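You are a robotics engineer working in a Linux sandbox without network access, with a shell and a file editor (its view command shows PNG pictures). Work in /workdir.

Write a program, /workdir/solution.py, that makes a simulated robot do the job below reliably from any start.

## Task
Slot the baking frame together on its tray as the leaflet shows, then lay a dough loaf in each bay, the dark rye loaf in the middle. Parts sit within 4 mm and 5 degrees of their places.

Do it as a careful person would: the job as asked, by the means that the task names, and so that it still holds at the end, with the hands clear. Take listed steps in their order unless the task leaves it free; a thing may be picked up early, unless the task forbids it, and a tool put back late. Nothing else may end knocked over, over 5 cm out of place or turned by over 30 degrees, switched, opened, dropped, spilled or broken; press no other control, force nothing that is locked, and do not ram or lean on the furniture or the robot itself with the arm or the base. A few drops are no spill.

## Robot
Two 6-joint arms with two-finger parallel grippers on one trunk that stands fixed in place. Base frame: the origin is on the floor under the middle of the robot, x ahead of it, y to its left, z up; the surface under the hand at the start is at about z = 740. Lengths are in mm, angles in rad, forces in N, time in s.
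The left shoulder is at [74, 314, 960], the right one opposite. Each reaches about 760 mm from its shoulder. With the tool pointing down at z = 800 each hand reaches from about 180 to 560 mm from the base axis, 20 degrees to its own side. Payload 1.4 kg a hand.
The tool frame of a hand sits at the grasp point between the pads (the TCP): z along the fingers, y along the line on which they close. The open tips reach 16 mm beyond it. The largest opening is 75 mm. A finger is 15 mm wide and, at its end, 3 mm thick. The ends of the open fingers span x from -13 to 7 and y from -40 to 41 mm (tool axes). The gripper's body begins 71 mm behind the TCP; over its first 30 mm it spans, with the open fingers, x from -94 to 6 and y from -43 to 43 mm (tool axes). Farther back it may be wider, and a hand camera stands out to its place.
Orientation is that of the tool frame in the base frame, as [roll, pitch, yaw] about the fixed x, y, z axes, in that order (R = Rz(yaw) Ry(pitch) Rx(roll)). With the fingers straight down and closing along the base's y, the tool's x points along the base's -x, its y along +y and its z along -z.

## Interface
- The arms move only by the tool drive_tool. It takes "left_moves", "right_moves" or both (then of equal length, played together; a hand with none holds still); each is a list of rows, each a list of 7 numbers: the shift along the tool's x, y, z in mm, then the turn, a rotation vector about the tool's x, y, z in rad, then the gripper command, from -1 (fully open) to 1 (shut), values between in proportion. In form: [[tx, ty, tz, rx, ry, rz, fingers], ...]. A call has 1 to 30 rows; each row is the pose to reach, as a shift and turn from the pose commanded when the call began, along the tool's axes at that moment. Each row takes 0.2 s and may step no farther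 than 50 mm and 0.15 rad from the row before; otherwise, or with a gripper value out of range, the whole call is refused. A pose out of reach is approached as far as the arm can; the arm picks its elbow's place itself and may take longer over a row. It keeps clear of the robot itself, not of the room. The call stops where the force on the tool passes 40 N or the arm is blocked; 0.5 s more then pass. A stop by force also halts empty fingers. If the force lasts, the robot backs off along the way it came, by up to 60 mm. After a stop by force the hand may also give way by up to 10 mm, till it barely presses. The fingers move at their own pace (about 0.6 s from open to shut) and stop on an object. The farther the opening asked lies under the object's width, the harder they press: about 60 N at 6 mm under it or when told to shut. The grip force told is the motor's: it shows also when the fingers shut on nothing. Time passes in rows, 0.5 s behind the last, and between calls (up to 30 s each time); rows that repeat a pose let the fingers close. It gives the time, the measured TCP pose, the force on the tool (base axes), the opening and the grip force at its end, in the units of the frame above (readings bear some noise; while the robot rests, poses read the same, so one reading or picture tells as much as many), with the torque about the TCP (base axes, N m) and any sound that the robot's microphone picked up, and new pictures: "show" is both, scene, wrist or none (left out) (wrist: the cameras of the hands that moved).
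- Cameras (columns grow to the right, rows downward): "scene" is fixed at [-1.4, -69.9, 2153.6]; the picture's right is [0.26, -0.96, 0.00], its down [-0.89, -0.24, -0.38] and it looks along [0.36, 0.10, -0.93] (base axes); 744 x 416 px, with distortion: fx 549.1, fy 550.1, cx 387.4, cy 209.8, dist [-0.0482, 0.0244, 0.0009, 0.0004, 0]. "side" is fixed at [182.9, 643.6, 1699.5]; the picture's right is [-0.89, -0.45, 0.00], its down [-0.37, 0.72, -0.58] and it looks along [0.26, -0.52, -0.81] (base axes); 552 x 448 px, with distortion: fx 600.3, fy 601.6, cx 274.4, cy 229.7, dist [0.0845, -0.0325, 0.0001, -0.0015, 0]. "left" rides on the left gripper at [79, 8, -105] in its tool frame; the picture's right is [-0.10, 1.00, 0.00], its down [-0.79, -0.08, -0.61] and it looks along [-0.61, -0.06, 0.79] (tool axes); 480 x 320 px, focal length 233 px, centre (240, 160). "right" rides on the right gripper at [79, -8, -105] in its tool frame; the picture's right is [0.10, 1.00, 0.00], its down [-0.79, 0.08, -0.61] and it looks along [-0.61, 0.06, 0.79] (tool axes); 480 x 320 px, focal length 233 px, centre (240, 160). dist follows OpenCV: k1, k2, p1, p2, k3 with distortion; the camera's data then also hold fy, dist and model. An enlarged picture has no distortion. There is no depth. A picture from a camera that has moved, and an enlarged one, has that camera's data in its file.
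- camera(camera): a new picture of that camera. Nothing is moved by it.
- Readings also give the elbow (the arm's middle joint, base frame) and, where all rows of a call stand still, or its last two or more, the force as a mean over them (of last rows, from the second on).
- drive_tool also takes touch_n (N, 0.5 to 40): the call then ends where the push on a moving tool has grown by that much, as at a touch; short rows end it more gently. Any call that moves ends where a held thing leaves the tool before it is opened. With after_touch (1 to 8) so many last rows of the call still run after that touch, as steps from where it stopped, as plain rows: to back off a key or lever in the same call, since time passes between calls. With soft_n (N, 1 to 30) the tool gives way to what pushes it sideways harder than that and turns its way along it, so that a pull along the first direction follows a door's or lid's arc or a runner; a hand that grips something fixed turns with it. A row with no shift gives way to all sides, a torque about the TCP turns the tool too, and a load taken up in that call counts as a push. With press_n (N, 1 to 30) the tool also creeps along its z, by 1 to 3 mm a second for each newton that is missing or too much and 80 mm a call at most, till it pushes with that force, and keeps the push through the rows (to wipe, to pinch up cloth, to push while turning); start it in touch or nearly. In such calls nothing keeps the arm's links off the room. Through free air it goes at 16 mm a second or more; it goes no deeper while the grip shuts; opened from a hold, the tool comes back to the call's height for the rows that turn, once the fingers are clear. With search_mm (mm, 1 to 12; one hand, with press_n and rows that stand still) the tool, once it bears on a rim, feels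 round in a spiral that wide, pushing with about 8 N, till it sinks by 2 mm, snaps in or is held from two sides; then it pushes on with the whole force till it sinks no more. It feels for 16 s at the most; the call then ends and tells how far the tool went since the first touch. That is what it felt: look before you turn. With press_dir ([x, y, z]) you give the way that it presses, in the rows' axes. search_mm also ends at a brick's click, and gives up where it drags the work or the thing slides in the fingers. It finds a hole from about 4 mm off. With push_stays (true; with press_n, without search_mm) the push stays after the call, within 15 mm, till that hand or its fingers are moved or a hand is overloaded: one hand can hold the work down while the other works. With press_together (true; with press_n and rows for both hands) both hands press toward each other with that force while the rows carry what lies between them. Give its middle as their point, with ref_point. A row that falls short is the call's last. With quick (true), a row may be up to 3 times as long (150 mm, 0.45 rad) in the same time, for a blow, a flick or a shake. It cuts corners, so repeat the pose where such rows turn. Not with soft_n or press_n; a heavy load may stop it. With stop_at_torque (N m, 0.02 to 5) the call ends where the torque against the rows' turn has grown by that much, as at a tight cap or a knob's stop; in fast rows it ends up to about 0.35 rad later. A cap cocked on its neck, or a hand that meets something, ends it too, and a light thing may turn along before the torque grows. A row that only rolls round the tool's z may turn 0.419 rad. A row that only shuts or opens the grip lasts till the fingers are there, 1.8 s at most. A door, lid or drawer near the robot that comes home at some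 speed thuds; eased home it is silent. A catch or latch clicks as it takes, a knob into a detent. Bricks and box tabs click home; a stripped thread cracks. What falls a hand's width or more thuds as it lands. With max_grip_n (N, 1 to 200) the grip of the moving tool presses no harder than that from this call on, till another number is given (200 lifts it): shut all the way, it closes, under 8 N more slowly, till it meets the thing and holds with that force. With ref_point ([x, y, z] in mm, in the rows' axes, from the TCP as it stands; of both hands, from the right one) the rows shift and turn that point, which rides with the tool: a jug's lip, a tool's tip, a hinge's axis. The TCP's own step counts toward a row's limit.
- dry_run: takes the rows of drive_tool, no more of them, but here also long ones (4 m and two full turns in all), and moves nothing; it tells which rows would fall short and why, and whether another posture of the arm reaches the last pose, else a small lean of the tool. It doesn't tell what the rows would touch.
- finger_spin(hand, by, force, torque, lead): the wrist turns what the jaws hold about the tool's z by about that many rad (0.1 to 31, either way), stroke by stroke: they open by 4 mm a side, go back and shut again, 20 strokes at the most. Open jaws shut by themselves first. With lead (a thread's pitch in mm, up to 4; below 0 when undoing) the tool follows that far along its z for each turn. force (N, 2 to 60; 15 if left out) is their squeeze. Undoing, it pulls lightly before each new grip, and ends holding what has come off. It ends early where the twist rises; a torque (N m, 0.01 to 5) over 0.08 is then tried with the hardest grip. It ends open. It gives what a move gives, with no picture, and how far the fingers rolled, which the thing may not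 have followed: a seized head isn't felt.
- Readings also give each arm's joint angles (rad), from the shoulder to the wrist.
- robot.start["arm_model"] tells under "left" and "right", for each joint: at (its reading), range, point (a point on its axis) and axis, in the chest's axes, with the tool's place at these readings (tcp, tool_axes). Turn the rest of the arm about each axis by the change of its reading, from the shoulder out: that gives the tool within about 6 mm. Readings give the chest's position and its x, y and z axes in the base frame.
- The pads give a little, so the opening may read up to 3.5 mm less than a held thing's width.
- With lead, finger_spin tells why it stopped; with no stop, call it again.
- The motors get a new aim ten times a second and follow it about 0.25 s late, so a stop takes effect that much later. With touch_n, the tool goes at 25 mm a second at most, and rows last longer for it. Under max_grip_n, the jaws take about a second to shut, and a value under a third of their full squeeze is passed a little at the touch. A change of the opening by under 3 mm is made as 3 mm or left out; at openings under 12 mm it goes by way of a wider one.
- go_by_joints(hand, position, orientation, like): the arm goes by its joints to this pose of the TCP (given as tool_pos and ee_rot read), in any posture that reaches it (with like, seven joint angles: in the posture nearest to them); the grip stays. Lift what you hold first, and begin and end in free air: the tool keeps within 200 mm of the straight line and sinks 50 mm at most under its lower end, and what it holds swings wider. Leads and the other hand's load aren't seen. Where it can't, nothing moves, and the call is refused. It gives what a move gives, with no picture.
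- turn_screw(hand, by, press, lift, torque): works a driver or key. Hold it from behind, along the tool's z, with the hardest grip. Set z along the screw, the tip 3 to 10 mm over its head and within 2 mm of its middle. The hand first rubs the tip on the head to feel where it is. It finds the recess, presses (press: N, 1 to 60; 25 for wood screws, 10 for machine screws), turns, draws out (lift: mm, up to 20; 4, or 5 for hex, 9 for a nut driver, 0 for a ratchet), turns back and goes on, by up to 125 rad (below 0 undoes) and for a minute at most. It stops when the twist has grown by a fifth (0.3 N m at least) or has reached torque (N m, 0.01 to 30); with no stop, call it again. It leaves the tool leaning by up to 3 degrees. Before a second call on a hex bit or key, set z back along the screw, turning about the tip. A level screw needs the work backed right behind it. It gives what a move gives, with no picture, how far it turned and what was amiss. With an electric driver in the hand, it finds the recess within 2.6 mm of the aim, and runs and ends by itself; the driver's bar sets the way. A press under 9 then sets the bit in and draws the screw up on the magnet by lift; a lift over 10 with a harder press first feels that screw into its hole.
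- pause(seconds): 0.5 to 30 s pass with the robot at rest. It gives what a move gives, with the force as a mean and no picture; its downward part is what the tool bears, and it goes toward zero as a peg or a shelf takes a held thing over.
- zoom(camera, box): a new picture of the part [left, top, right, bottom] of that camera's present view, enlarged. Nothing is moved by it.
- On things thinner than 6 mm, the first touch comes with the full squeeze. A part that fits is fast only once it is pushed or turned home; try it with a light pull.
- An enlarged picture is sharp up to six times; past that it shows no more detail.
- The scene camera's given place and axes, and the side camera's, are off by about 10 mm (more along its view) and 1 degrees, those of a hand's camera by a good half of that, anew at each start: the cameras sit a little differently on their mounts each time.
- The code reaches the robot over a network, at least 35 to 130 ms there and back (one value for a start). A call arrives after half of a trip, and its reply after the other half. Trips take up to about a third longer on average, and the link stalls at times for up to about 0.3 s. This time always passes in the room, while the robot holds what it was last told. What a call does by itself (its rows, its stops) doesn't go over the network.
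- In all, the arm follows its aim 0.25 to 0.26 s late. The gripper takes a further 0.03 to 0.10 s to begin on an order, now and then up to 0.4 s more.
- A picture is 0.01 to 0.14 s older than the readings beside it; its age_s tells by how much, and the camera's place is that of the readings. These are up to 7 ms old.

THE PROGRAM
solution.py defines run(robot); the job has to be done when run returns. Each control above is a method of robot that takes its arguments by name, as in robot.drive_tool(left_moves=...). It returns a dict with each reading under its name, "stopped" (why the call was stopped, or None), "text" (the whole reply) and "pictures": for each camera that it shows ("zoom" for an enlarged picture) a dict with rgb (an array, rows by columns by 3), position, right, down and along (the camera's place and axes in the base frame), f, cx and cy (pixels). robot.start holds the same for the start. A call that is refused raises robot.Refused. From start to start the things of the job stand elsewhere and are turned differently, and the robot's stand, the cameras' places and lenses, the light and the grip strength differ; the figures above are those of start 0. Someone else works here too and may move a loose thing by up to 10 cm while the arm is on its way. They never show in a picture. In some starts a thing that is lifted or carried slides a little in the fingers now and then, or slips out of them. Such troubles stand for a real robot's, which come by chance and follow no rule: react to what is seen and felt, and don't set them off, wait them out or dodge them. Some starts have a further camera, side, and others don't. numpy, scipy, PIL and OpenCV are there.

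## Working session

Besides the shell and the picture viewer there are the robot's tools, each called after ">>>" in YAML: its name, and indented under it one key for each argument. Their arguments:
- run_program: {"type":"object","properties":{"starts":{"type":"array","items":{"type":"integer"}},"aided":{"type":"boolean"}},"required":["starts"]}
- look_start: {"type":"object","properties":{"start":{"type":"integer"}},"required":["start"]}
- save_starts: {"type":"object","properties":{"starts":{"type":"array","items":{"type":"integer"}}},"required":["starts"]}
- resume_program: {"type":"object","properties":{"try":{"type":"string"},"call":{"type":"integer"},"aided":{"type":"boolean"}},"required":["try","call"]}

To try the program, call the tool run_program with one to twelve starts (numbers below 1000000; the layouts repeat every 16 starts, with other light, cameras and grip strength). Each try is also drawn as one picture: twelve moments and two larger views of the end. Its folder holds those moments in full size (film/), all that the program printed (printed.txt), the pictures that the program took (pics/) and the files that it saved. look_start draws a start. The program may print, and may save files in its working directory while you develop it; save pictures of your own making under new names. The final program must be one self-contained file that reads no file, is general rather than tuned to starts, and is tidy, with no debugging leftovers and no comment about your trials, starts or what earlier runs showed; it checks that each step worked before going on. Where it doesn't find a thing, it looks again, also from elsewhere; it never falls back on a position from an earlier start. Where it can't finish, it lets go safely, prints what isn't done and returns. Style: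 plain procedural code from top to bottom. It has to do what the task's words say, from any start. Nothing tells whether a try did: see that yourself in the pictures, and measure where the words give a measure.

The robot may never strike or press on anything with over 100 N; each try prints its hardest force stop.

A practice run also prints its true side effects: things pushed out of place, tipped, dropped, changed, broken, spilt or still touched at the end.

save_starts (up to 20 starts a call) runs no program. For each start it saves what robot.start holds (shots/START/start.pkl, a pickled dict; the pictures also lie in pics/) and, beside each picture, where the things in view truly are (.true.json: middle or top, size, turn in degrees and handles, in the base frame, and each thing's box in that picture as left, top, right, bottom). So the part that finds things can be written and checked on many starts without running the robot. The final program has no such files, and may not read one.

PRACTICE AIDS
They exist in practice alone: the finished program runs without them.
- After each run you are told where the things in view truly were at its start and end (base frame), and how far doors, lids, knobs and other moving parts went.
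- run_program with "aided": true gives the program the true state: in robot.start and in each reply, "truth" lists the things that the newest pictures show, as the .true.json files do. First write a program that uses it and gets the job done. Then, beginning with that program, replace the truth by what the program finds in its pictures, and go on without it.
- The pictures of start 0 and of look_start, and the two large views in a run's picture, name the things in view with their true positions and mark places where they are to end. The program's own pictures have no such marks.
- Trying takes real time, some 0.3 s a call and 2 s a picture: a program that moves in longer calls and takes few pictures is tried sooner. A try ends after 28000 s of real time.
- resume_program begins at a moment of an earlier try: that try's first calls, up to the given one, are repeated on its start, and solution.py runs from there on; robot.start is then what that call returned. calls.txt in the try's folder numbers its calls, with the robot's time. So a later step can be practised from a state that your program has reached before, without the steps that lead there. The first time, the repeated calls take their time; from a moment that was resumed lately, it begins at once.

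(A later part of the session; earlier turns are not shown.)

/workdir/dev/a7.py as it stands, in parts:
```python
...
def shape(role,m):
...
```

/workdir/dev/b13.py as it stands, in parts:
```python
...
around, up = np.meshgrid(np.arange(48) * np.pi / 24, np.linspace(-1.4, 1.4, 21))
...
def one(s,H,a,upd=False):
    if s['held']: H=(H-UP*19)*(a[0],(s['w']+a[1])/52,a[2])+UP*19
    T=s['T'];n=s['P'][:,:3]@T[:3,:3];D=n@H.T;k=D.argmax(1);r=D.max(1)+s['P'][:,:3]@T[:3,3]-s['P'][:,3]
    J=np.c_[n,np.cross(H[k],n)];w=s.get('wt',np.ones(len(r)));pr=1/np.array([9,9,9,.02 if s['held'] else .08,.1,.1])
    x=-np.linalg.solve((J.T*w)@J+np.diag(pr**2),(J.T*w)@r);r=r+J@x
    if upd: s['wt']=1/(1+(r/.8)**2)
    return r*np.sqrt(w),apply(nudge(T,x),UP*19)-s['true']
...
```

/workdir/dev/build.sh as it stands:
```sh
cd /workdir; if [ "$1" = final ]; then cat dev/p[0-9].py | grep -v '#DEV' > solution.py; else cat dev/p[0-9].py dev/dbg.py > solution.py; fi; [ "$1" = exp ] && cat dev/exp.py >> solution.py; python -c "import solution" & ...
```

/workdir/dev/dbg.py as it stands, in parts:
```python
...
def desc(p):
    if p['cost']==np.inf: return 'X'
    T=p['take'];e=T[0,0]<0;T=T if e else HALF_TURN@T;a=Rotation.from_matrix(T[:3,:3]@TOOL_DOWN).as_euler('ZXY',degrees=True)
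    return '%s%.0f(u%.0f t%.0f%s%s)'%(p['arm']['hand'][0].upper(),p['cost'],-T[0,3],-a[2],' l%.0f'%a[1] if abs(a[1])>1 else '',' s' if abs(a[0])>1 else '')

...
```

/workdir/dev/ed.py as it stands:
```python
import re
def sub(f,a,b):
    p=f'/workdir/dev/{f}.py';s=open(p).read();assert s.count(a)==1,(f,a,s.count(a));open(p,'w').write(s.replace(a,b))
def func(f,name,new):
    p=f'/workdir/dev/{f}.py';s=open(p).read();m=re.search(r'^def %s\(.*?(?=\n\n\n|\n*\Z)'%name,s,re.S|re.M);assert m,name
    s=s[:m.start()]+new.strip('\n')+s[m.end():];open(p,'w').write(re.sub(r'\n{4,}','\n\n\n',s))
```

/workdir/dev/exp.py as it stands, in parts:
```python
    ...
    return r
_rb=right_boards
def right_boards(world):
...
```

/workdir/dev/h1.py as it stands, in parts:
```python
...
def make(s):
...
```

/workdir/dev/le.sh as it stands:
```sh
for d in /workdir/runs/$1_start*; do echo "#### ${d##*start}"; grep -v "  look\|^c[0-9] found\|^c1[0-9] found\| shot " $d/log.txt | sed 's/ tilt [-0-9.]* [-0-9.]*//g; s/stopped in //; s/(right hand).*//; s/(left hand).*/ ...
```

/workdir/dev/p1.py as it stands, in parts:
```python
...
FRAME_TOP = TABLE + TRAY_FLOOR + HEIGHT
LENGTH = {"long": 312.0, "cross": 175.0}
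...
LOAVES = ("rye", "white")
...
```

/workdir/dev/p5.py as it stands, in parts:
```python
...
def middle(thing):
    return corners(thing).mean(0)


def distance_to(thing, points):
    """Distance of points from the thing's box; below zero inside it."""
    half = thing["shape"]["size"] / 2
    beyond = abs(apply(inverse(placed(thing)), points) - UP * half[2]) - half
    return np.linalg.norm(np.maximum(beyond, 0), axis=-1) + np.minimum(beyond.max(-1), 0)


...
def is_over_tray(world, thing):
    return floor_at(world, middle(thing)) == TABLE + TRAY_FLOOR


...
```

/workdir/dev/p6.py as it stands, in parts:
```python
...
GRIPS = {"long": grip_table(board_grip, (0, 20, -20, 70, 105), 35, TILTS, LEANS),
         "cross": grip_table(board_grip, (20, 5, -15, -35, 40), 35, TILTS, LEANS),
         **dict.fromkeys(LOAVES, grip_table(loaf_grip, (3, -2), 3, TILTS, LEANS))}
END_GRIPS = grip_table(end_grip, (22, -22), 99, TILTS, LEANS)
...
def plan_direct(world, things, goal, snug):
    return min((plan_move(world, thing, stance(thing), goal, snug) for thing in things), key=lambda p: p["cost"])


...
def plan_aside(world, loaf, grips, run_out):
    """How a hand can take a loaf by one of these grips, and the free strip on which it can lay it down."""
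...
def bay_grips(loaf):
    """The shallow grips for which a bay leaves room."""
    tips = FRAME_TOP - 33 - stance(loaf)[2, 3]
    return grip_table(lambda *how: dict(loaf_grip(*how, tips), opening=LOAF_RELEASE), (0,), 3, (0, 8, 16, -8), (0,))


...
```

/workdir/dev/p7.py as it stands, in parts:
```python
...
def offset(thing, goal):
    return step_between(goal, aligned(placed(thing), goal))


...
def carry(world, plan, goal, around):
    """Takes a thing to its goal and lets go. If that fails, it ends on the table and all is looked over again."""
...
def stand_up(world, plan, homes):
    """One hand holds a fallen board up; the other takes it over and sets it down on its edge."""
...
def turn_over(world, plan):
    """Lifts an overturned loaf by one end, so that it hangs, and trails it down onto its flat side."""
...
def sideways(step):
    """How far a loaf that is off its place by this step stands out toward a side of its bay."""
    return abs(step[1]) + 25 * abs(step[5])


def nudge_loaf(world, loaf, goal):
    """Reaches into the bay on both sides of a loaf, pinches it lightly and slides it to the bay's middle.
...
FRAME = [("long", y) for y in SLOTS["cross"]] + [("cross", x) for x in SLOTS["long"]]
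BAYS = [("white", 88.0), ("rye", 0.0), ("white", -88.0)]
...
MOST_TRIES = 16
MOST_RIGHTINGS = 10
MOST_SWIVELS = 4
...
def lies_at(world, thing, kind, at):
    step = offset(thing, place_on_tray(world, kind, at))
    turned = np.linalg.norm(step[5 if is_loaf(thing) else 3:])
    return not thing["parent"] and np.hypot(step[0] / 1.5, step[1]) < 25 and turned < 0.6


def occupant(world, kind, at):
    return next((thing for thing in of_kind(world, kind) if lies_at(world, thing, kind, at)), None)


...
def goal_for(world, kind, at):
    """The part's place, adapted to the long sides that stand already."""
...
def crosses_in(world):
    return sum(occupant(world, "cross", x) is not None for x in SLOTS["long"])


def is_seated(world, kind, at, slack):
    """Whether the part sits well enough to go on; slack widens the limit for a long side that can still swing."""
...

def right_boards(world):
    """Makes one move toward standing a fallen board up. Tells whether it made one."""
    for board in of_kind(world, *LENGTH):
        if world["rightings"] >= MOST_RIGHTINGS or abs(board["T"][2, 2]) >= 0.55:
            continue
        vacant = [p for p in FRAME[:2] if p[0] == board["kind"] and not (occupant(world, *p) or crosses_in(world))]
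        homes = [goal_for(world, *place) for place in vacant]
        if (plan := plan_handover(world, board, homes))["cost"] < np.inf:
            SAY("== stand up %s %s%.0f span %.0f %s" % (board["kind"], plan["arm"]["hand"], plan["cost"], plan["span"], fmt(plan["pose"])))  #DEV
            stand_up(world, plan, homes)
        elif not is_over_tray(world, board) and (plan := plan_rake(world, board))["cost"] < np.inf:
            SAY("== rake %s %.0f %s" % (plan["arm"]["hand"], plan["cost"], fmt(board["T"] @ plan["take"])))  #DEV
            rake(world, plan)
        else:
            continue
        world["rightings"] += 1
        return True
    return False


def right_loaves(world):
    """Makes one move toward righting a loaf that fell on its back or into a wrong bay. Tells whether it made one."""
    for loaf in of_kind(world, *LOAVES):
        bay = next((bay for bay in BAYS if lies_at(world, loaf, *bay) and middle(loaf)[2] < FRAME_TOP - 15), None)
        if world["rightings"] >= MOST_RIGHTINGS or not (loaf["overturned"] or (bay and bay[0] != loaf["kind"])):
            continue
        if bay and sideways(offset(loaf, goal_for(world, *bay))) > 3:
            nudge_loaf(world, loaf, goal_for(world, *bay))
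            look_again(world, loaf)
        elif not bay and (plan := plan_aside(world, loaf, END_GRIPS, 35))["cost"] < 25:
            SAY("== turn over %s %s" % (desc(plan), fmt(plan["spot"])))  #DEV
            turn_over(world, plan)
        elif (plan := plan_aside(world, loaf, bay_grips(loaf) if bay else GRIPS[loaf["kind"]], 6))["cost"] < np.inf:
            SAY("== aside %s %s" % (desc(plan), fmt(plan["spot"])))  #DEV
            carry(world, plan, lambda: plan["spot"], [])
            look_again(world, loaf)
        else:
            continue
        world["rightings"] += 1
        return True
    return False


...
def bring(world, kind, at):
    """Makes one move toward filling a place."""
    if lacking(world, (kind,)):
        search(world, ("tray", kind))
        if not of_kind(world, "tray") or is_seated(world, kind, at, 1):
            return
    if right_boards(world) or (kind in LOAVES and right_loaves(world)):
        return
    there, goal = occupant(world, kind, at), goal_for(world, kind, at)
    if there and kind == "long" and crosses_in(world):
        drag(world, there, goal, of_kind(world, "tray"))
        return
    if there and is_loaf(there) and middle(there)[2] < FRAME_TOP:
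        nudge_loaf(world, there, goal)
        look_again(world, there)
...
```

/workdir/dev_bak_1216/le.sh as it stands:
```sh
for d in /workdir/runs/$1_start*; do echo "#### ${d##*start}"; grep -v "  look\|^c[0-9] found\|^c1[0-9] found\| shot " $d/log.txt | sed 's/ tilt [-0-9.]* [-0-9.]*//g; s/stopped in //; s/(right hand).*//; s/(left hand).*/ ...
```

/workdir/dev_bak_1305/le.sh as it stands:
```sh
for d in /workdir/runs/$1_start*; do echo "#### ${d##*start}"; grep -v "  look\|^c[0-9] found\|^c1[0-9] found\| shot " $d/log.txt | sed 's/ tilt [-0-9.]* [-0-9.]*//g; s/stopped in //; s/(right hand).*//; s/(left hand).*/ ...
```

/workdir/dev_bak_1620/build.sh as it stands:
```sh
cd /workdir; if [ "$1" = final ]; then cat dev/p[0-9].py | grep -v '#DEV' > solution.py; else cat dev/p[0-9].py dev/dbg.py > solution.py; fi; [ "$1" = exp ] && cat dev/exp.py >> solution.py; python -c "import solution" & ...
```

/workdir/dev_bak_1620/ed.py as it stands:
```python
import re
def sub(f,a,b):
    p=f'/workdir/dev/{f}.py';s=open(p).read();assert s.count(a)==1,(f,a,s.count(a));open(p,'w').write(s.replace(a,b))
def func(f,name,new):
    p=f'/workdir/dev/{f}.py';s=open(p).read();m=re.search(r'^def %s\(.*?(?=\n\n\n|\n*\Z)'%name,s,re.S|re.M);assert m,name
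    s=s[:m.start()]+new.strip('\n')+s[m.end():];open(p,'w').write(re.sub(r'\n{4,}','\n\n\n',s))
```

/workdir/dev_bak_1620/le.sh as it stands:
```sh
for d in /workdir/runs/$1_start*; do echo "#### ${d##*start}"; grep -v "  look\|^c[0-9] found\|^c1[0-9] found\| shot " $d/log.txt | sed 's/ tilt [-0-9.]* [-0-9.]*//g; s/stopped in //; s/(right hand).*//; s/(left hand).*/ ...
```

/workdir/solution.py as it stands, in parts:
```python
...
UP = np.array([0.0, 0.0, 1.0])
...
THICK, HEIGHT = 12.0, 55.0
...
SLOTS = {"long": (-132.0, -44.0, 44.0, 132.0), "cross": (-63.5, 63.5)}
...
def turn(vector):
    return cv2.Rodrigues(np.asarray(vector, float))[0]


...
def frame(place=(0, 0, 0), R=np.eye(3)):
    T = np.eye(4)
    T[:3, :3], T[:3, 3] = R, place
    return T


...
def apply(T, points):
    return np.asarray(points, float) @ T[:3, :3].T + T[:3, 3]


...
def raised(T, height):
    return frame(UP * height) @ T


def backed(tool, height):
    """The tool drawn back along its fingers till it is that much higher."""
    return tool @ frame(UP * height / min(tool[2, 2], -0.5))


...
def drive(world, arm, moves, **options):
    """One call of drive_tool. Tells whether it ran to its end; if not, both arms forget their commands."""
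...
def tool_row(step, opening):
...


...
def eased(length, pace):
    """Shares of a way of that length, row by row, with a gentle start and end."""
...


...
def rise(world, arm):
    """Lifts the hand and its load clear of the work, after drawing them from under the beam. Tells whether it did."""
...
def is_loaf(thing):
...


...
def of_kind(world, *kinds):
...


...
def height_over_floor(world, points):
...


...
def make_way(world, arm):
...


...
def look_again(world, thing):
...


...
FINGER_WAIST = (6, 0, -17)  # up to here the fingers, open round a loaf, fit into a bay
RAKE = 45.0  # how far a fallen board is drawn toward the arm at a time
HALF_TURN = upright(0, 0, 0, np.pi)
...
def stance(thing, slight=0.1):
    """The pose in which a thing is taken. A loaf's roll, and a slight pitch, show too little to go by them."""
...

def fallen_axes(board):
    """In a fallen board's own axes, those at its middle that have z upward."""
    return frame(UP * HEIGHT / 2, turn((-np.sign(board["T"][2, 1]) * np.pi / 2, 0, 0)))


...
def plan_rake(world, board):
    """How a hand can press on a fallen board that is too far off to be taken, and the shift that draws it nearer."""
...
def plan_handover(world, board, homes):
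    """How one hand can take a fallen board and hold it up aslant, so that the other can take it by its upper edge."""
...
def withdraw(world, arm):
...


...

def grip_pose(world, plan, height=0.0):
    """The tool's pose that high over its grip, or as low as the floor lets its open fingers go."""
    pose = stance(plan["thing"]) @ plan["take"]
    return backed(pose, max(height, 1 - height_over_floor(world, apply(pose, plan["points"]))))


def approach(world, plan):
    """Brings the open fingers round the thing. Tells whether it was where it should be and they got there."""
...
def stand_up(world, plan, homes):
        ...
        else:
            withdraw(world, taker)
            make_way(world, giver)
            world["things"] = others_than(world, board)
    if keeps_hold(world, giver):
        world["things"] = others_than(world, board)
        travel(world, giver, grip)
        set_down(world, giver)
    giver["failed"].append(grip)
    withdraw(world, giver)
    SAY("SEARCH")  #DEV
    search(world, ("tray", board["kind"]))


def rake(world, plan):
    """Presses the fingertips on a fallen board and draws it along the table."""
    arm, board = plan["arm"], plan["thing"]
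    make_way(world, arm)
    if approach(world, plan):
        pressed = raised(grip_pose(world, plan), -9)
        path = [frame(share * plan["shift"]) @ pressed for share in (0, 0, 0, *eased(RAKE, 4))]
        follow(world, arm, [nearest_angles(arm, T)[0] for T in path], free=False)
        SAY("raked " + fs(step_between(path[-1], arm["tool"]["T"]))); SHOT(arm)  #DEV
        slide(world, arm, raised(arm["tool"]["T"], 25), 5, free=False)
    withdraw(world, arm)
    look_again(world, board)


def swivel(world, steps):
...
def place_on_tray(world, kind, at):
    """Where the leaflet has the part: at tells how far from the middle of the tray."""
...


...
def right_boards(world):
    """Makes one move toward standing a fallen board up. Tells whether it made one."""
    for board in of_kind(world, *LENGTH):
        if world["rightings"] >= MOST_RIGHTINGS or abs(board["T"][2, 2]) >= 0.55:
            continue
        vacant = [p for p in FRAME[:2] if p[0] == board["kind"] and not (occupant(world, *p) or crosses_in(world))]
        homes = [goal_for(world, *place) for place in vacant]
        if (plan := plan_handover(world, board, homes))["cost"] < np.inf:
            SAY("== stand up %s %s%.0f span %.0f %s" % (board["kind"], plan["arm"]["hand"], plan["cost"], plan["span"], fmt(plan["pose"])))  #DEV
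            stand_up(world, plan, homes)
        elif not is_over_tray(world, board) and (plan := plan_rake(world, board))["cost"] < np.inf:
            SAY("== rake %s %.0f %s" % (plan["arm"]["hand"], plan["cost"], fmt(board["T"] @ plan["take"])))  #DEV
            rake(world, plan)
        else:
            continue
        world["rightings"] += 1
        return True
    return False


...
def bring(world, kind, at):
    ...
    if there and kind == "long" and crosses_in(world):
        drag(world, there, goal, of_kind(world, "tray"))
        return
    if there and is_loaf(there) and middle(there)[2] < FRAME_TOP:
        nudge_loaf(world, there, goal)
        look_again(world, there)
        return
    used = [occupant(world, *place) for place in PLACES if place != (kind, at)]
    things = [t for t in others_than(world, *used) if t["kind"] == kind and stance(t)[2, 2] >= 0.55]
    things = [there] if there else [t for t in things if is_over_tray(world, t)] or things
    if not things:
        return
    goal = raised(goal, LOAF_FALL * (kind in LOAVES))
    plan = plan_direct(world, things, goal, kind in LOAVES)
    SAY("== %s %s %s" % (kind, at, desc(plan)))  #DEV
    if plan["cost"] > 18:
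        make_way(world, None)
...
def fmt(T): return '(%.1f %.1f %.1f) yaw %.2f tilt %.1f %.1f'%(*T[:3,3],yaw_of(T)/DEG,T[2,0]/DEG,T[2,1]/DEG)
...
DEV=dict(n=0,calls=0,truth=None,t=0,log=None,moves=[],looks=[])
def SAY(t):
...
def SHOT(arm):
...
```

```bash
cd /workdir; sh dev/le.sh 069 'TOPPLE\|stand\|rake\|EXP\|###' 420 | sed 's/z7[0-9][0-9] miss [^;]*;//g'; python - <<'E'
import pickle,numpy as np,cv2,os,glob
np.set_printoptions(suppress=True,precision=1,linewidth=200)
ims=[cv2.imread(sorted(glob.glob('runs/069_start%d/s*.jpg'%s))[0]) for s in (162,169,160)]
W=max(i.shape[1] for i in ims)
cv2.imwrite('v/t.jpg',np.vstack([np.pad(i,((0,0),(0,W-i.shape[1]),(0,0))) for i in ims]))
M,L=pickle.load(open('runs/069_start162/log.pkl','rb'))
c0=int([l for l in open('runs/069_start162/log.txt') if '== rake' in l][0].split()[0][1:])
for m in M:
    if c0<=m['c']<=c0+22: print(m['c'],m['h'],m['T'][:3,3],m['T'][:3,2].round(2)*100,np.array(m['f']),np.degrees(m['cmd']-m['q']))
E
```

```text
#### 1011
== 68 TOPPLE BR6(u-0 t-0 l24)(610.2 -69.5 740.0) y96.9;found long 0.9 0.9 (606.5 -66.5 745.5) y91.8;examined long 772/811 (606.4 -66.3 746.0) y91.8;now (439.2 -132.4 744.0) y97.3 (606.4 -66.3 746.0) y91.8
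== 89 stand up long right9 span 18 (340.0 0.0 859.0) y157.5;gm 1.8;took span 18 True w16.7;takeover 1.0;L1(u20 t16);gm 1.7;set aside 3.7 (313.5 -148.7 744.0) y97.3;in hand [-2.5 -0.0 -2.5 | -0.0 0.4 -0.1] w11.6 f54.0;SEARCH;EXP B True;FINAL l(0.3 0.1 0.0) l(1.5 0.2 -0.1) c(inf inf inf) c(inf inf inf) c(inf inf inf) c(inf inf inf) w(inf inf inf) r(inf inf inf) w(inf inf inf);
#### 160
== 75 TOPPLE BL8(u-20 t-8 l-30)(652.0 84.2 740.0) y92.5;found long 0.9 0.9 (647.5 88.8 745.9) y86.8;examined long 756/784 (647.4 88.8 746.3) y86.9;now (514.8 13.8 744.0) y84.7 (647.4 88.8 746.3) y86.9
== 97 stand up long right15 span 18 (460.0 0.0 859.0) y180.0;gm 13.5;took span 18 False w25.3;SEARCH;lost long 0.3 121/417;found long 0.8 0.9 (515.4 -1.8 742.0) y84.4;examined long 720/845 (510.6 13.4 750.8) y84.8
== 130 stand up long left17 span 18 (340.0 -90.0 859.0) y0.0;took span 18 False w24.8;SEARCH
== 147 stand up long right19 span 18 (340.0 0.0 859.0) y180.0;gm 0.9;took span 18 True w16.8;takeover 0.0;L0(u-0 t-0);gm 0.6;set aside 5.9 (388.9 25.1 744.0) y84.7;in hand [-0.5 -0.4 0.1 | -0.3 0.0 -0.0] w11.5 f60.3;SEARCH;EXP B False;FINAL l(inf inf inf) l(-0.7 0.9 -0.2) c(inf inf inf) c(inf inf inf) c(inf inf inf) c(inf inf inf) w(inf inf inf) r(inf inf inf) w(inf inf inf);
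#### 162
== 80 TOPPLE BR12(u-20 t-0 l36)(661.3 -32.3 740.0) y103.1;found long 0.9 0.9 (667.0 -30.1 746.5) y101.5;examined long 785/815 (666.0 -29.9 746.2) y101.7;now (491.5 20.5 744.0) y93.2 (666.0 -29.9 746.2) y101.7
== 102 rake right 7 (682.3 -97.5 766.7) y-153.5;gm 1.2;raked [-1.8 1.0 0.4 | 0.1 -0.0 0.0];examined long 795/815 (665.9 -29.9 746.2) y101.7
== 135 rake right 7 (682.3 -97.5 766.7) y-153.5;gm 2.1;raked [-3.1 1.3 -0.1 | 0.0 -0.4 0.1];examined long 795/816 (666.3 -29.7 745.7) y101.7
== 170 rake right 7 (682.6 -97.3 766.4) y-153.3;gm 1.7;raked [-2.2 1.0 -0.2 | 0.3 -0.2 -0.0];examined long 791/814 (666.3 -29.7 745.7) y101.7
== 204 rake right 7 (682.6 -97.2 766.3) y-153.4;gm 1.9;raked [-1.1 2.3 0.1 | -0.2 -0.3 0.0];examined long 794/813 (666.6 -29.5 745.8) y101.7
== 238 rake right 8 (682.9 -97.0 766.4) y-153.4;gm 1.2;raked [-2.7 0.4 -0.6 | 0.2 -0.2 0.0];examined long 794/813 (666.6 -29.4 745.6) y101.7;EXP B False;FINAL l(1.1 -0.0 0.0) l(inf inf inf) c(inf inf inf) c(inf inf inf) c(inf inf inf) c(inf inf inf) w(inf inf inf) r(inf inf inf) w(inf inf inf);
#### 169
== 94 TOPPLE BL22(u-20 t-8 l-42)(697.4 86.3 740.0) y88.6;found long 0.8 0.9 (696.1 79.2 746.7) y94.7;examined long 655/673 (696.0 82.0 746.4) y94.8;now (545.8 57.1 744.0) y79.2 (696.0 82.0 746.4) y94.8
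== 118 rake left 15 (688.6 196.1 766.8) y170.3;gm 1.3;raked [-5.6 -3.0 -1.1 | 0.1 -0.4 0.3];examined long 665/677 (695.9 82.0 746.0) y94.9
== 148 rake left 16 (688.3 196.1 766.4) y170.3;gm 1.4;raked [-6.1 0.6 -1.9 | -0.0 -0.7 -0.1];examined long 671/684 (696.0 82.0 745.8) y94.9
== 178 rake left 15 (688.4 196.1 766.3) y170.3;gm 0.9;raked [-5.5 -2.3 -0.5 | 0.0 -0.7 0.5];examined long 668/680 (696.0 82.0 745.9) y94.9
== 208 rake left 15 (688.4 196.1 766.4) y170.3;gm 0.8;raked [-5.5 -0.2 -1.3 | 0.1 -0.3 -0.2];examined long 669/684 (696.2 82.1 745.5) y94.8
== 239 rake left 15 (688.7 196.2 766.0) y170.2;gm 1.0;raked [-4.3 -2.4 -0.7 | 0.1 -0.6 0.1];examined long 673/687 (696.2 82.0 745.8) y94.8;EXP B False;FINAL l(-2.5 1.2 -0.3) l(inf inf inf) c(inf inf inf) c(inf inf inf) c(inf inf inf) c(inf inf inf) w(inf inf inf) r(inf inf inf) w(inf inf inf);
103 right [ 618.1 -131.7  850.6] [ 70.  35. -62.] [0.4 0.2 3.2] [-0.3  1.3  0.9 -1.2  0.6 -0.6]
107 right [ 671.9 -105.7  779.7] [ 70.  35. -62.] [-12.7  -3.8   3.1] [ 0.2  1.5 -0.9  0.9 -0.4 -0.7]
109 right [ 671.1 -104.7  780.5] [ 70.  37. -62.] [-0.7  0.  -1.2] [ 0.  -0.3 -0.3 -0.9  0.8  0.1]
110 right [ 671.5 -102.9  779.7] [ 69.  38. -61.] [-4.2 -1.4  3.2] [ 0.   1.6 -0.3 -0.7  0.5  0.1]
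111 right [684.5 -96.2 766.9] [ 70.  36. -62.] [-12.8  -3.5   2.6] [ 0.3  1.6 -1.1  1.4 -0.5 -0.6]
113 right [ 642.7 -112.1  758.5] [ 70.  35. -62.] [11.5  4.  -3.7] [-0.4 -2.   0.7 -0.9  0.7  0.8]
117 right [ 643.8 -111.7  784.8] [ 70.  36. -62.] [ 0.   1.3 -4.3] [-0.1 -2.  -0.7  0.8  0.   0.1]
118 right [ 600.1 -135.2  824.2] [ 70.  35. -62.] [ 8.   2.3 -2.8] [-0.2 -1.9  0.8 -0.6  0.6  0.8]
119 right [ 601.9 -136.4  848.3] [ 71.  35. -61.] [ 0.   1.  -2.5] [-0.2 -1.6 -0.7  1.2  0.   0.2]
120 right [ 170.5 -540.3  969. ] [   0.    0. -100.] [-1.7  5.8 -3.3] [-0.2  1.  -1.1  0.8 -0.7  0.5]
121 right [ 170.3 -540.2  969.1] [   0.    0. -100.] [-1.5  5.7 -1.7] [-0.2  0.9 -1.1  0.7 -0.7  0.4]
```

View /workdir/v/t.jpg

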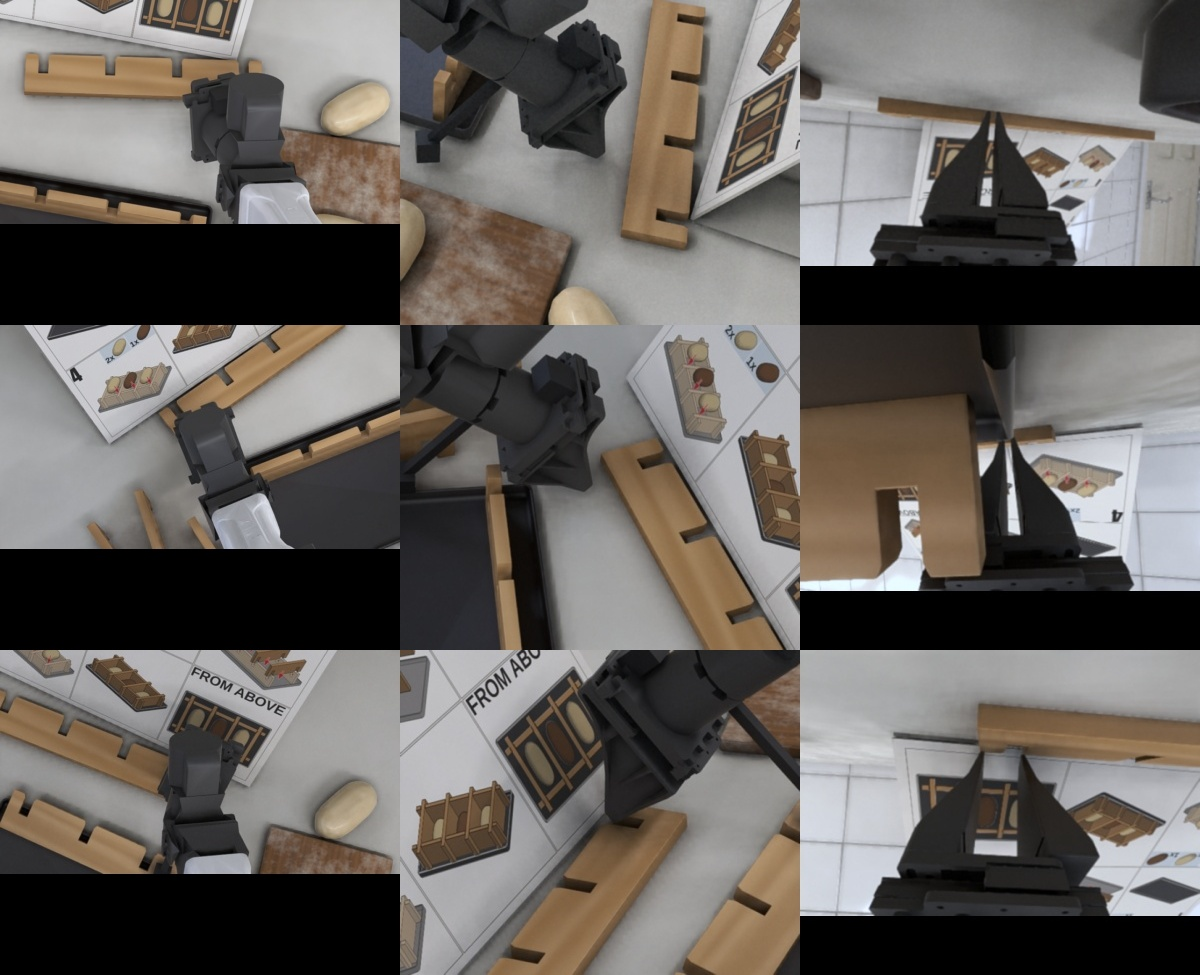

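```bash
cd /workdir; python - <<'E'
exec(open('dev/ed.py').read())
func('p7','grip_pose','''
def grip_pose(world, plan, height=0.0):
    """The tool's pose that high over its grip, or as low as the floor lets its open fingers go."""
    pose = stance(plan["thing"]) @ plan["take"]
    height = max(height, 1 - height_over_floor(world, apply(pose, plan["points"])))
    return raised(pose, height) if is_fallen(plan["thing"]) else backed(pose, height)
''')
func('p7','rake','''
def rake(world, plan):
    """Presses the fingertips on a fallen board and draws it along the table."""
    arm, board = plan["arm"], plan["thing"]
    make_way(world, arm)
    if approach(world, plan):
        R = arm["tool"]["T"][:3, :3]
        moves = [tool_row((*share * plan["shift"] @ R, 0, 0, 0), arm["opening"]) for share in [0] * 8 + [*eased(RAKE, 4)]]
        drive(world, arm, moves, press_n=12, press_dir=(-UP @ R).tolist())
        arm.update(command=arm["angles"], anchored=False)
        SAY("raked " + fmt(arm["tool"]["T"])); SHOT(arm)  #DEV
    rise(world, arm)
    look_again(world, board)
''')
sub('p7','''    giver["failed"].append(grip)
    withdraw(world, giver)''','''    giver["failed"].append(grip)
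    rise(world, giver)''')
sub('p7','or abs(board["T"][2, 2]) >= 0.55:','or not is_fallen(board):')
sub('p7','and stance(t)[2, 2] >= 0.55]','and stance(t)[2, 2] >= STANDING]')
sub('p6','def fallen_axes(board):','''def is_fallen(thing):
    return not is_loaf(thing) and abs(thing["T"][2, 2]) < STANDING


def fallen_axes(board):''')
sub('p6','RAKE = 45.0','STANDING = 0.55  # the cosine of the slant beyond which a board counts as fallen\nRAKE = 45.0')
E
sh dev/build.sh; cat > /tmp/h3.py <<'E'
import sys;sys.path.insert(0,'/workdir/dev')
from h1 import *
import solution
solution.stand=lambda arm: frame((-4,0,-3))
from multiprocessing import Pool
def job(s):
    w=make(s);near,far=sorted(of_kind(w,'long'),key=lambda t:t['T'][0,3]);T0=far['T']
    P=sorted((place_on_tray(w,'long',y) for y in SLOTS['cross']),key=lambda T:T[0,3]);mid=place_on_tray(w,'long',0)
    out=[]
    for away in (0,1):
      r=''
      for dx in (range(25,76,10) if away else range(-45,36,20)):
        T=T0 if T0[1,0]>0 else T0@HALF_TURN
        far['T']=frame((dx,0,6))@T@frame(R=turn(((1 if away else -1)*np.pi/2,0,0)))@frame(-UP*HEIGHT/2)
        c=''
        for k in range(2):
            near['T']=P[1]
            h=plan_handover(w,far,P[:1])['cost']
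            if h<14: c+='H';break
            near['T']=P[0]
            if plan_handover(w,far,[P[1],mid])['cost']<14: c+='C' if h==np.inf else 'c';break
            if h<np.inf: c+='h';break
            near['T']=P[1];p=plan_rake(w,far)
            if p['cost']>14: near['T']=P[0];p=plan_rake(w,far);c+='C'
            if p['cost']==np.inf: c='.';break
            c+='r';far['T']=frame(p['shift']*.8)@far['T']
        r+='%-4s'%c
      out.append(r)
    return '%2d x%d '%(s,T0[0,3])+' | '.join(out)
with Pool(4) as p: print('\n'.join(p.map(job,range(16))))
E
nproc; OMP_NUM_THREADS=1 python /tmp/h3.py
```

```text
2531 solution.py
2
 0 x651 H   H   H   H   h    | rc  rC  rh  h   H   rr  
 1 x574 H   H   H   H   H    | H   H   H   H   H   H   
 2 x665 H   H   H   H   C    | H   H   rc  rH  rH  rh  
 3 x610 H   H   H   H   H    | H   H   H   H   H   H   
 4 x488 H   H   H   H   H    | H   H   H   H   H   H   
 5 x629 H   H   H   H   H    | H   H   H   H   H   H   
 6 x647 H   H   H   H   c    | c   c   H   H   h   h   
 7 x592 H   H   H   H   H    | H   H   H   H   H   H   
 8 x584 H   H   H   H   H    | H   H   H   H   H   H   
 9 x704 H   H   H   H   h    | CrH Crh Crh .   .   .   
10 x539 H   H   H   H   H    | H   H   H   H   H   H   
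11 x543 H   H   H   H   H    | H   H   H   H   H   H   
12 x690 H   H   H   h   h    | rH  CrH Crh Crr Crr .   
13 x580 H   H   H   H   H    | H   H   H   H   H   H   
14 x671 H   H   H   H   H    | H   H   H   H   rH  rH  
15 x649 H   H   H   H   H    | H   H   H   H   H   h   
```

```bash
cd /workdir; cat > /tmp/h3.py <<'E'
import sys;sys.path.insert(0,'/workdir/dev')
from h1 import *
import solution
solution.stand=lambda arm: frame((-4,0,-3))
from multiprocessing import Pool
def job(s):
    w=make(s);near,far=sorted(of_kind(w,'long'),key=lambda t:t['T'][0,3]);T0=far['T']
    P=sorted((place_on_tray(w,'long',y) for y in SLOTS['cross']),key=lambda T:T[0,3]);mid=place_on_tray(w,'long',0)
    r=''
    for dx in range(25,76,10):
        T=T0 if T0[1,0]>0 else T0@HALF_TURN
        far['T']=frame((dx,0,6))@T@frame(R=turn((np.pi/2,0,0)))@frame(-UP*HEIGHT/2)
        c='';at=1
        for k in range(5):
            near['T']=P[at];h=plan_handover(w,far,[P[1-at],mid])['cost']
            if h>14 and at: at=0;c+='C';continue
            if h<np.inf: c+='H%.0f'%h;break
            p=plan_rake(w,far)
            if p['cost']==np.inf: c+='.';break
            c+='r';far['T']=frame(p['shift']*.8)@far['T']
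        r+='%-8s'%c
    return '%2d x%d '%(s,T0[0,3])+r
with Pool(2) as p: print('\n'.join(p.map(job,(0,2,6,9,12,14,15))))
E
OMP_NUM_THREADS=1 python /tmp/h3.py
```

```text
 0 x651 CrH11   CrH13   CrH21   CH21    H14     CrrH21  
 2 x665 H12     H14     CrH9    CrH10   CrH12   CrH15   
 6 x647 CH13    CH13    H10     H12     CH18    CH20    
 9 x704 CrH18   CrH20   CrH22   C.      C.      C.      
12 x690 CrH39   CrH41   CrH47   CrrH39  CrrH40  C.      
14 x671 H9      H10     H11     H14     CrH11   CrH12   
15 x649 H9      H10     H10     H11     H13     CH20    
```

```bash
cd /workdir; python - <<'E'
exec(open('dev/ed.py').read())
func('p7','right_boards','''
def clear_way(world, board):
    """Moves a long side that stands before a fallen one over to the other place. Tells whether it did try."""
    near, far = sorted(FRAME[:2], key=lambda place: distance_to(board, place_on_tray(world, *place)[:3, 3]))
    if board["kind"] != "long" or not occupant(world, *near) or occupant(world, *far) or crosses_in(world):
        return False
    plan = plan_direct(world, [occupant(world, *near)], place_on_tray(world, *far), False)
    SAY("== clear " + desc(plan))  #DEV
    if plan["cost"] < np.inf:
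        carry(world, plan, lambda: place_on_tray(world, *far), of_kind(world, "tray"))
    return plan["cost"] < np.inf


def right_board(world, board):
    """Makes one move toward standing a fallen board up. Tells whether it made one."""
    homes = []
    if board["kind"] == "long" and not crosses_in(world):
        homes = [goal_for(world, *place) for place in FRAME[:2] if not occupant(world, *place)]
        homes.append(place_on_tray(world, "long", 0))
    plan = plan_handover(world, board, homes)
    if plan["cost"] > 14 and clear_way(world, board):
        return True
    if plan["cost"] < np.inf:
        SAY("== stand up %s %s%.0f span %.0f %s" % (board["kind"], plan["arm"]["hand"], plan["cost"], plan["span"], fmt(plan["pose"])))  #DEV
        stand_up(world, plan, homes)
    elif not is_over_tray(world, board) and (plan := plan_rake(world, board))["cost"] < np.inf:
        SAY("== rake %s %.0f %s" % (plan["arm"]["hand"], plan["cost"], fmt(board["T"] @ plan["take"])))  #DEV
        rake(world, plan)
    return plan["cost"] < np.inf
''')
func('p7','right_loaves','''
def right_loaf(world, loaf):
    """Makes one move toward righting a loaf that fell on its back or into a wrong bay. Tells whether it made one."""
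    bay = next((bay for bay in BAYS if lies_at(world, loaf, *bay) and middle(loaf)[2] < FRAME_TOP - 15), None)
    if not (loaf["overturned"] or (bay and bay[0] != loaf["kind"])):
        return False
    if bay and sideways(offset(loaf, goal_for(world, *bay))) > 3:
        nudge_loaf(world, loaf, goal_for(world, *bay))
        look_again(world, loaf)
    elif not bay and (plan := plan_aside(world, loaf, END_GRIPS, 35))["cost"] < 25:
        SAY("== turn over %s %s" % (desc(plan), fmt(plan["spot"])))  #DEV
        turn_over(world, plan)
    elif (plan := plan_aside(world, loaf, bay_grips(loaf) if bay else GRIPS[loaf["kind"]], 6))["cost"] < np.inf:
        SAY("== aside %s %s" % (desc(plan), fmt(plan["spot"])))  #DEV
        carry(world, plan, lambda: plan["spot"], [])
        look_again(world, loaf)
    else:
        return False
    return True


def right_things(world, loaves_too):
    """Makes one move toward righting what has fallen. Tells whether it made one."""
    for thing in of_kind(world, *LENGTH) + of_kind(world, *LOAVES) * loaves_too:
        if world["rightings"] >= MOST_RIGHTINGS:
            break
        if right_loaf(world, thing) if is_loaf(thing) else is_fallen(thing) and right_board(world, thing):
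            world["rightings"] += 1
            return True
    return False
''')
sub('p7','if right_boards(world) or (kind in LOAVES and right_loaves(world)):','if right_things(world, kind in LOAVES):')
sub('p7','MOST_RIGHTINGS = 10','MOST_RIGHTINGS = 12')
s=open('dev/exp.py').read()
s=s[:s.index('_rb=right_boards')]
s=s.replace('''        for k in range(5):
            if not is_seated(world,*FRAME[1],2.5): bring(world,*FRAME[1])''','''        for k in range(7):
            place=next((p for p in FRAME[:2] if not is_seated(world,*p,2.5)),None)
            if place: bring(world,*place)''')
open('dev/exp.py','w').write(s)
E
grep -n "costs\[2 \* len(homes)" dev/p7.py; sh dev/build.sh exp
```

```text
257:        costs[2 * len(homes):] += 2
2588 solution.py
```

>>> run_program:
  starts: [162,169,160,172]
  aided: true

```text
start 162: the program ran to its end; ended at 610 s after 323 calls; force stops 0; side effects: none; picture: runs/070_start162/film.png
truly, at the start (base frame, mm): frame baking tray middle [434.0, 6.0, 748.0], turned -87.0 degrees; long frame side middle [586.0, -40.0, 767.0], turned -96.0 degrees; long frame side middle [665.0, -44.0, 767.0], turned -77.0 degrees; frame cross board middle [525.0, 231.0, 767.0], turned -11.0 degrees; frame cross board middle [493.0, 283.0, 767.0], turned 6.0 degrees; frame cross board middle [489.0, 346.0, 767.0], turned -7.0 degrees; frame cross board middle [490.0, 427.0, 767.0], turned -22.0 degrees; rye dough loaf middle [411.0, -290.0, 771.0], turned 58.0 degrees; white dough loaf middle [530.0, -312.0, 771.0], turned -92.0 degrees; white dough loaf middle [712.0, -313.0, 759.0], turned 133.0 degrees; floured loaf board middle [530.0, -312.0, 746.0], turned -87.0 degrees
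truly, at the end (base frame, mm): frame baking tray middle [434.0, 6.0, 748.0], turned -87.0 degrees; long frame side middle [369.0, 3.0, 771.0], turned -87.0 degrees; long frame side middle [698.0, -36.0, 746.0], turned -79.0 degrees; frame cross board middle [525.0, 231.0, 767.0], turned -11.0 degrees; frame cross board middle [493.0, 283.0, 767.0], turned 6.0 degrees; frame cross board middle [489.0, 346.0, 767.0], turned -7.0 degrees; frame cross board middle [490.0, 427.0, 767.0], turned -22.0 degrees; rye dough loaf middle [411.0, -290.0, 771.0], turned 58.0 degrees; white dough loaf middle [530.0, -312.0, 771.0], turned -92.0 degrees; white dough loaf middle [712.0, -313.0, 759.0], turned 133.0 degrees
Not in place: the long side -64 mm from the tray's middle; the cross board -132 mm from the tray's middle; the cross board -44 mm from the tray's middle; the cross board +44 mm from the tray's middle; the cross board +132 mm from the tray's middle; the white loaf +88 mm from the tray's middle; the rye loaf +0 mm from the tray's middle; the white loaf -88 mm from the tray's middle.
calls 323 real 510

start 169: the program ran to its end; ended at 622 s after 344 calls; force stops 0; side effects: none; picture: runs/070_start169/film.png
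truly, at the start (base frame, mm): frame baking tray middle [492.0, 57.0, 748.0], turned -101.0 degrees; long frame side middle [659.0, 72.0, 767.0], turned -90.0 degrees; long frame side middle [704.0, 70.0, 767.0], turned -92.0 degrees; frame cross board middle [480.0, 270.0, 767.0], turned 0.0 degrees; frame cross board middle [557.0, 329.0, 767.0], turned -13.0 degrees; frame cross board middle [550.0, 382.0, 767.0], turned 3.0 degrees; frame cross board middle [470.0, 432.0, 767.0], turned 9.0 degrees; rye dough loaf middle [433.0, -232.0, 771.0], turned -126.0 degrees; white dough loaf middle [661.0, -195.0, 771.0], turned 7.0 degrees; white dough loaf middle [680.0, -320.0, 771.0], turned 17.0 degrees; floured loaf board middle [558.0, -260.0, 746.0], turned -98.0 degrees
truly, at the end (base frame, mm): frame baking tray middle [493.0, 57.0, 748.0], turned -101.0 degrees; long frame side middle [431.0, 69.0, 771.0], turned -102.0 degrees; long frame side middle [734.0, 69.0, 746.0], turned -86.0 degrees; frame cross board middle [480.0, 270.0, 767.0], turned 0.0 degrees; frame cross board middle [557.0, 329.0, 767.0], turned -13.0 degrees; frame cross board middle [550.0, 382.0, 767.0], turned 3.0 degrees; frame cross board middle [470.0, 432.0, 767.0], turned 9.0 degrees; rye dough loaf middle [433.0, -232.0, 771.0], turned -126.0 degrees; white dough loaf middle [661.0, -195.0, 771.0], turned 7.0 degrees; white dough loaf middle [680.0, -320.0, 771.0], turned 17.0 degrees
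Not in place: the long side -64 mm from the tray's middle; the cross board -132 mm from the tray's middle; the cross board -44 mm from the tray's middle; the cross board +44 mm from the tray's middle; the cross board +132 mm from the tray's middle; the white loaf +88 mm from the tray's middle; the rye loaf +0 mm from the tray's middle; the white loaf -88 mm from the tray's middle.
calls 344 real 521

start 160: the program ran to its end; ended at 453 s after 242 calls; force stops 0; side effects: none; picture: runs/070_start160/film.png
truly, at the start (base frame, mm): frame baking tray middle [451.0, 9.0, 748.0], turned -95.0 degrees; long frame side middle [605.0, 34.0, 767.0], turned -92.0 degrees; long frame side middle [651.0, 73.0, 767.0], turned -88.0 degrees; frame cross board middle [465.0, 236.0, 767.0], turned 2.0 degrees; frame cross board middle [426.0, 304.0, 767.0], turned 0.0 degrees; frame cross board middle [476.0, 346.0, 767.0], turned 4.0 degrees; frame cross board middle [486.0, 422.0, 767.0], turned 18.0 degrees; rye dough loaf middle [386.0, -242.0, 771.0], turned -83.0 degrees; white dough loaf middle [543.0, -290.0, 771.0], turned 139.0 degrees; white dough loaf middle [703.0, -278.0, 759.0], turned 150.0 degrees; floured loaf board middle [515.0, -283.0, 746.0], turned -86.0 degrees
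truly, at the end (base frame, mm): frame baking tray middle [451.0, 9.0, 748.0], turned -95.0 degrees; long frame side middle [388.0, 18.0, 771.0], turned -95.0 degrees; long frame side middle [514.0, 8.0, 771.0], turned -95.0 degrees; frame cross board middle [465.0, 236.0, 767.0], turned 2.0 degrees; frame cross board middle [426.0, 304.0, 767.0], turned 0.0 degrees; frame cross board middle [476.0, 346.0, 767.0], turned 4.0 degrees; frame cross board middle [486.0, 422.0, 767.0], turned 18.0 degrees; rye dough loaf middle [386.0, -242.0, 771.0], turned -83.0 degrees; white dough loaf middle [543.0, -290.0, 771.0], turned 139.0 degrees; white dough loaf middle [703.0, -278.0, 759.0], turned 150.0 degrees
Not in place: the long side -64 mm from the tray's middle; the cross board -132 mm from the tray's middle; the cross board -44 mm from the tray's middle; the cross board +44 mm from the tray's middle; the cross board +132 mm from the tray's middle; the white loaf +88 mm from the tray's middle; the rye loaf +0 mm from the tray's middle; the white loaf -88 mm from the tray's middle.
calls 242 real 400

start 172: the program ran to its end; ended at 314 s after 154 calls; force stops 0; side effects: none; picture: runs/070_start172/film.png
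truly, at the start (base frame, mm): frame baking tray middle [478.0, -84.0, 748.0], turned -97.0 degrees; long frame side middle [646.0, -115.0, 767.0], turned -95.0 degrees; long frame side middle [690.0, -92.0, 767.0], turned -90.0 degrees; frame cross board middle [544.0, 129.0, 767.0], turned -2.0 degrees; frame cross board middle [565.0, 177.0, 767.0], turned 2.0 degrees; frame cross board middle [604.0, 248.0, 767.0], turned -5.0 degrees; frame cross board middle [513.0, 339.0, 767.0], turned 25.0 degrees; rye dough loaf middle [392.0, -478.0, 765.0], turned -80.0 degrees; white dough loaf middle [456.0, -342.0, 771.0], turned -77.0 degrees; white dough loaf middle [694.0, -362.0, 767.0], turned -107.0 degrees; floured loaf board middle [541.0, -398.0, 746.0], turned -84.0 degrees
truly, at the end (base frame, mm): frame baking tray middle [478.0, -84.0, 748.0], turned -97.0 degrees; long frame side middle [539.0, -92.0, 771.0], turned -96.0 degrees; long frame side middle [415.0, -79.0, 771.0], turned -97.0 degrees; frame cross board middle [544.0, 129.0, 767.0], turned -2.0 degrees; frame cross board middle [565.0, 177.0, 767.0], turned 2.0 degrees; frame cross board middle [604.0, 248.0, 767.0], turned -5.0 degrees; frame cross board middle [513.0, 339.0, 767.0], turned 25.0 degrees; rye dough loaf middle [392.0, -478.0, 765.0], turned -80.0 degrees; white dough loaf middle [456.0, -342.0, 771.0], turned -77.0 degrees; white dough loaf middle [694.0, -362.0, 767.0], turned -107.0 degrees; floured loaf board middle [541.0, -398.0, 746.0], turned -84.0 degrees
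Not in place: the cross board -132 mm from the tray's middle; the cross board -44 mm from the tray's middle; the cross board +44 mm from the tray's middle; the cross board +132 mm from the tray's middle; the white loaf +88 mm from the tray's middle; the rye loaf +0 mm from the tray's middle; the white loaf -88 mm from the tray's middle.
calls 154 real 304
```

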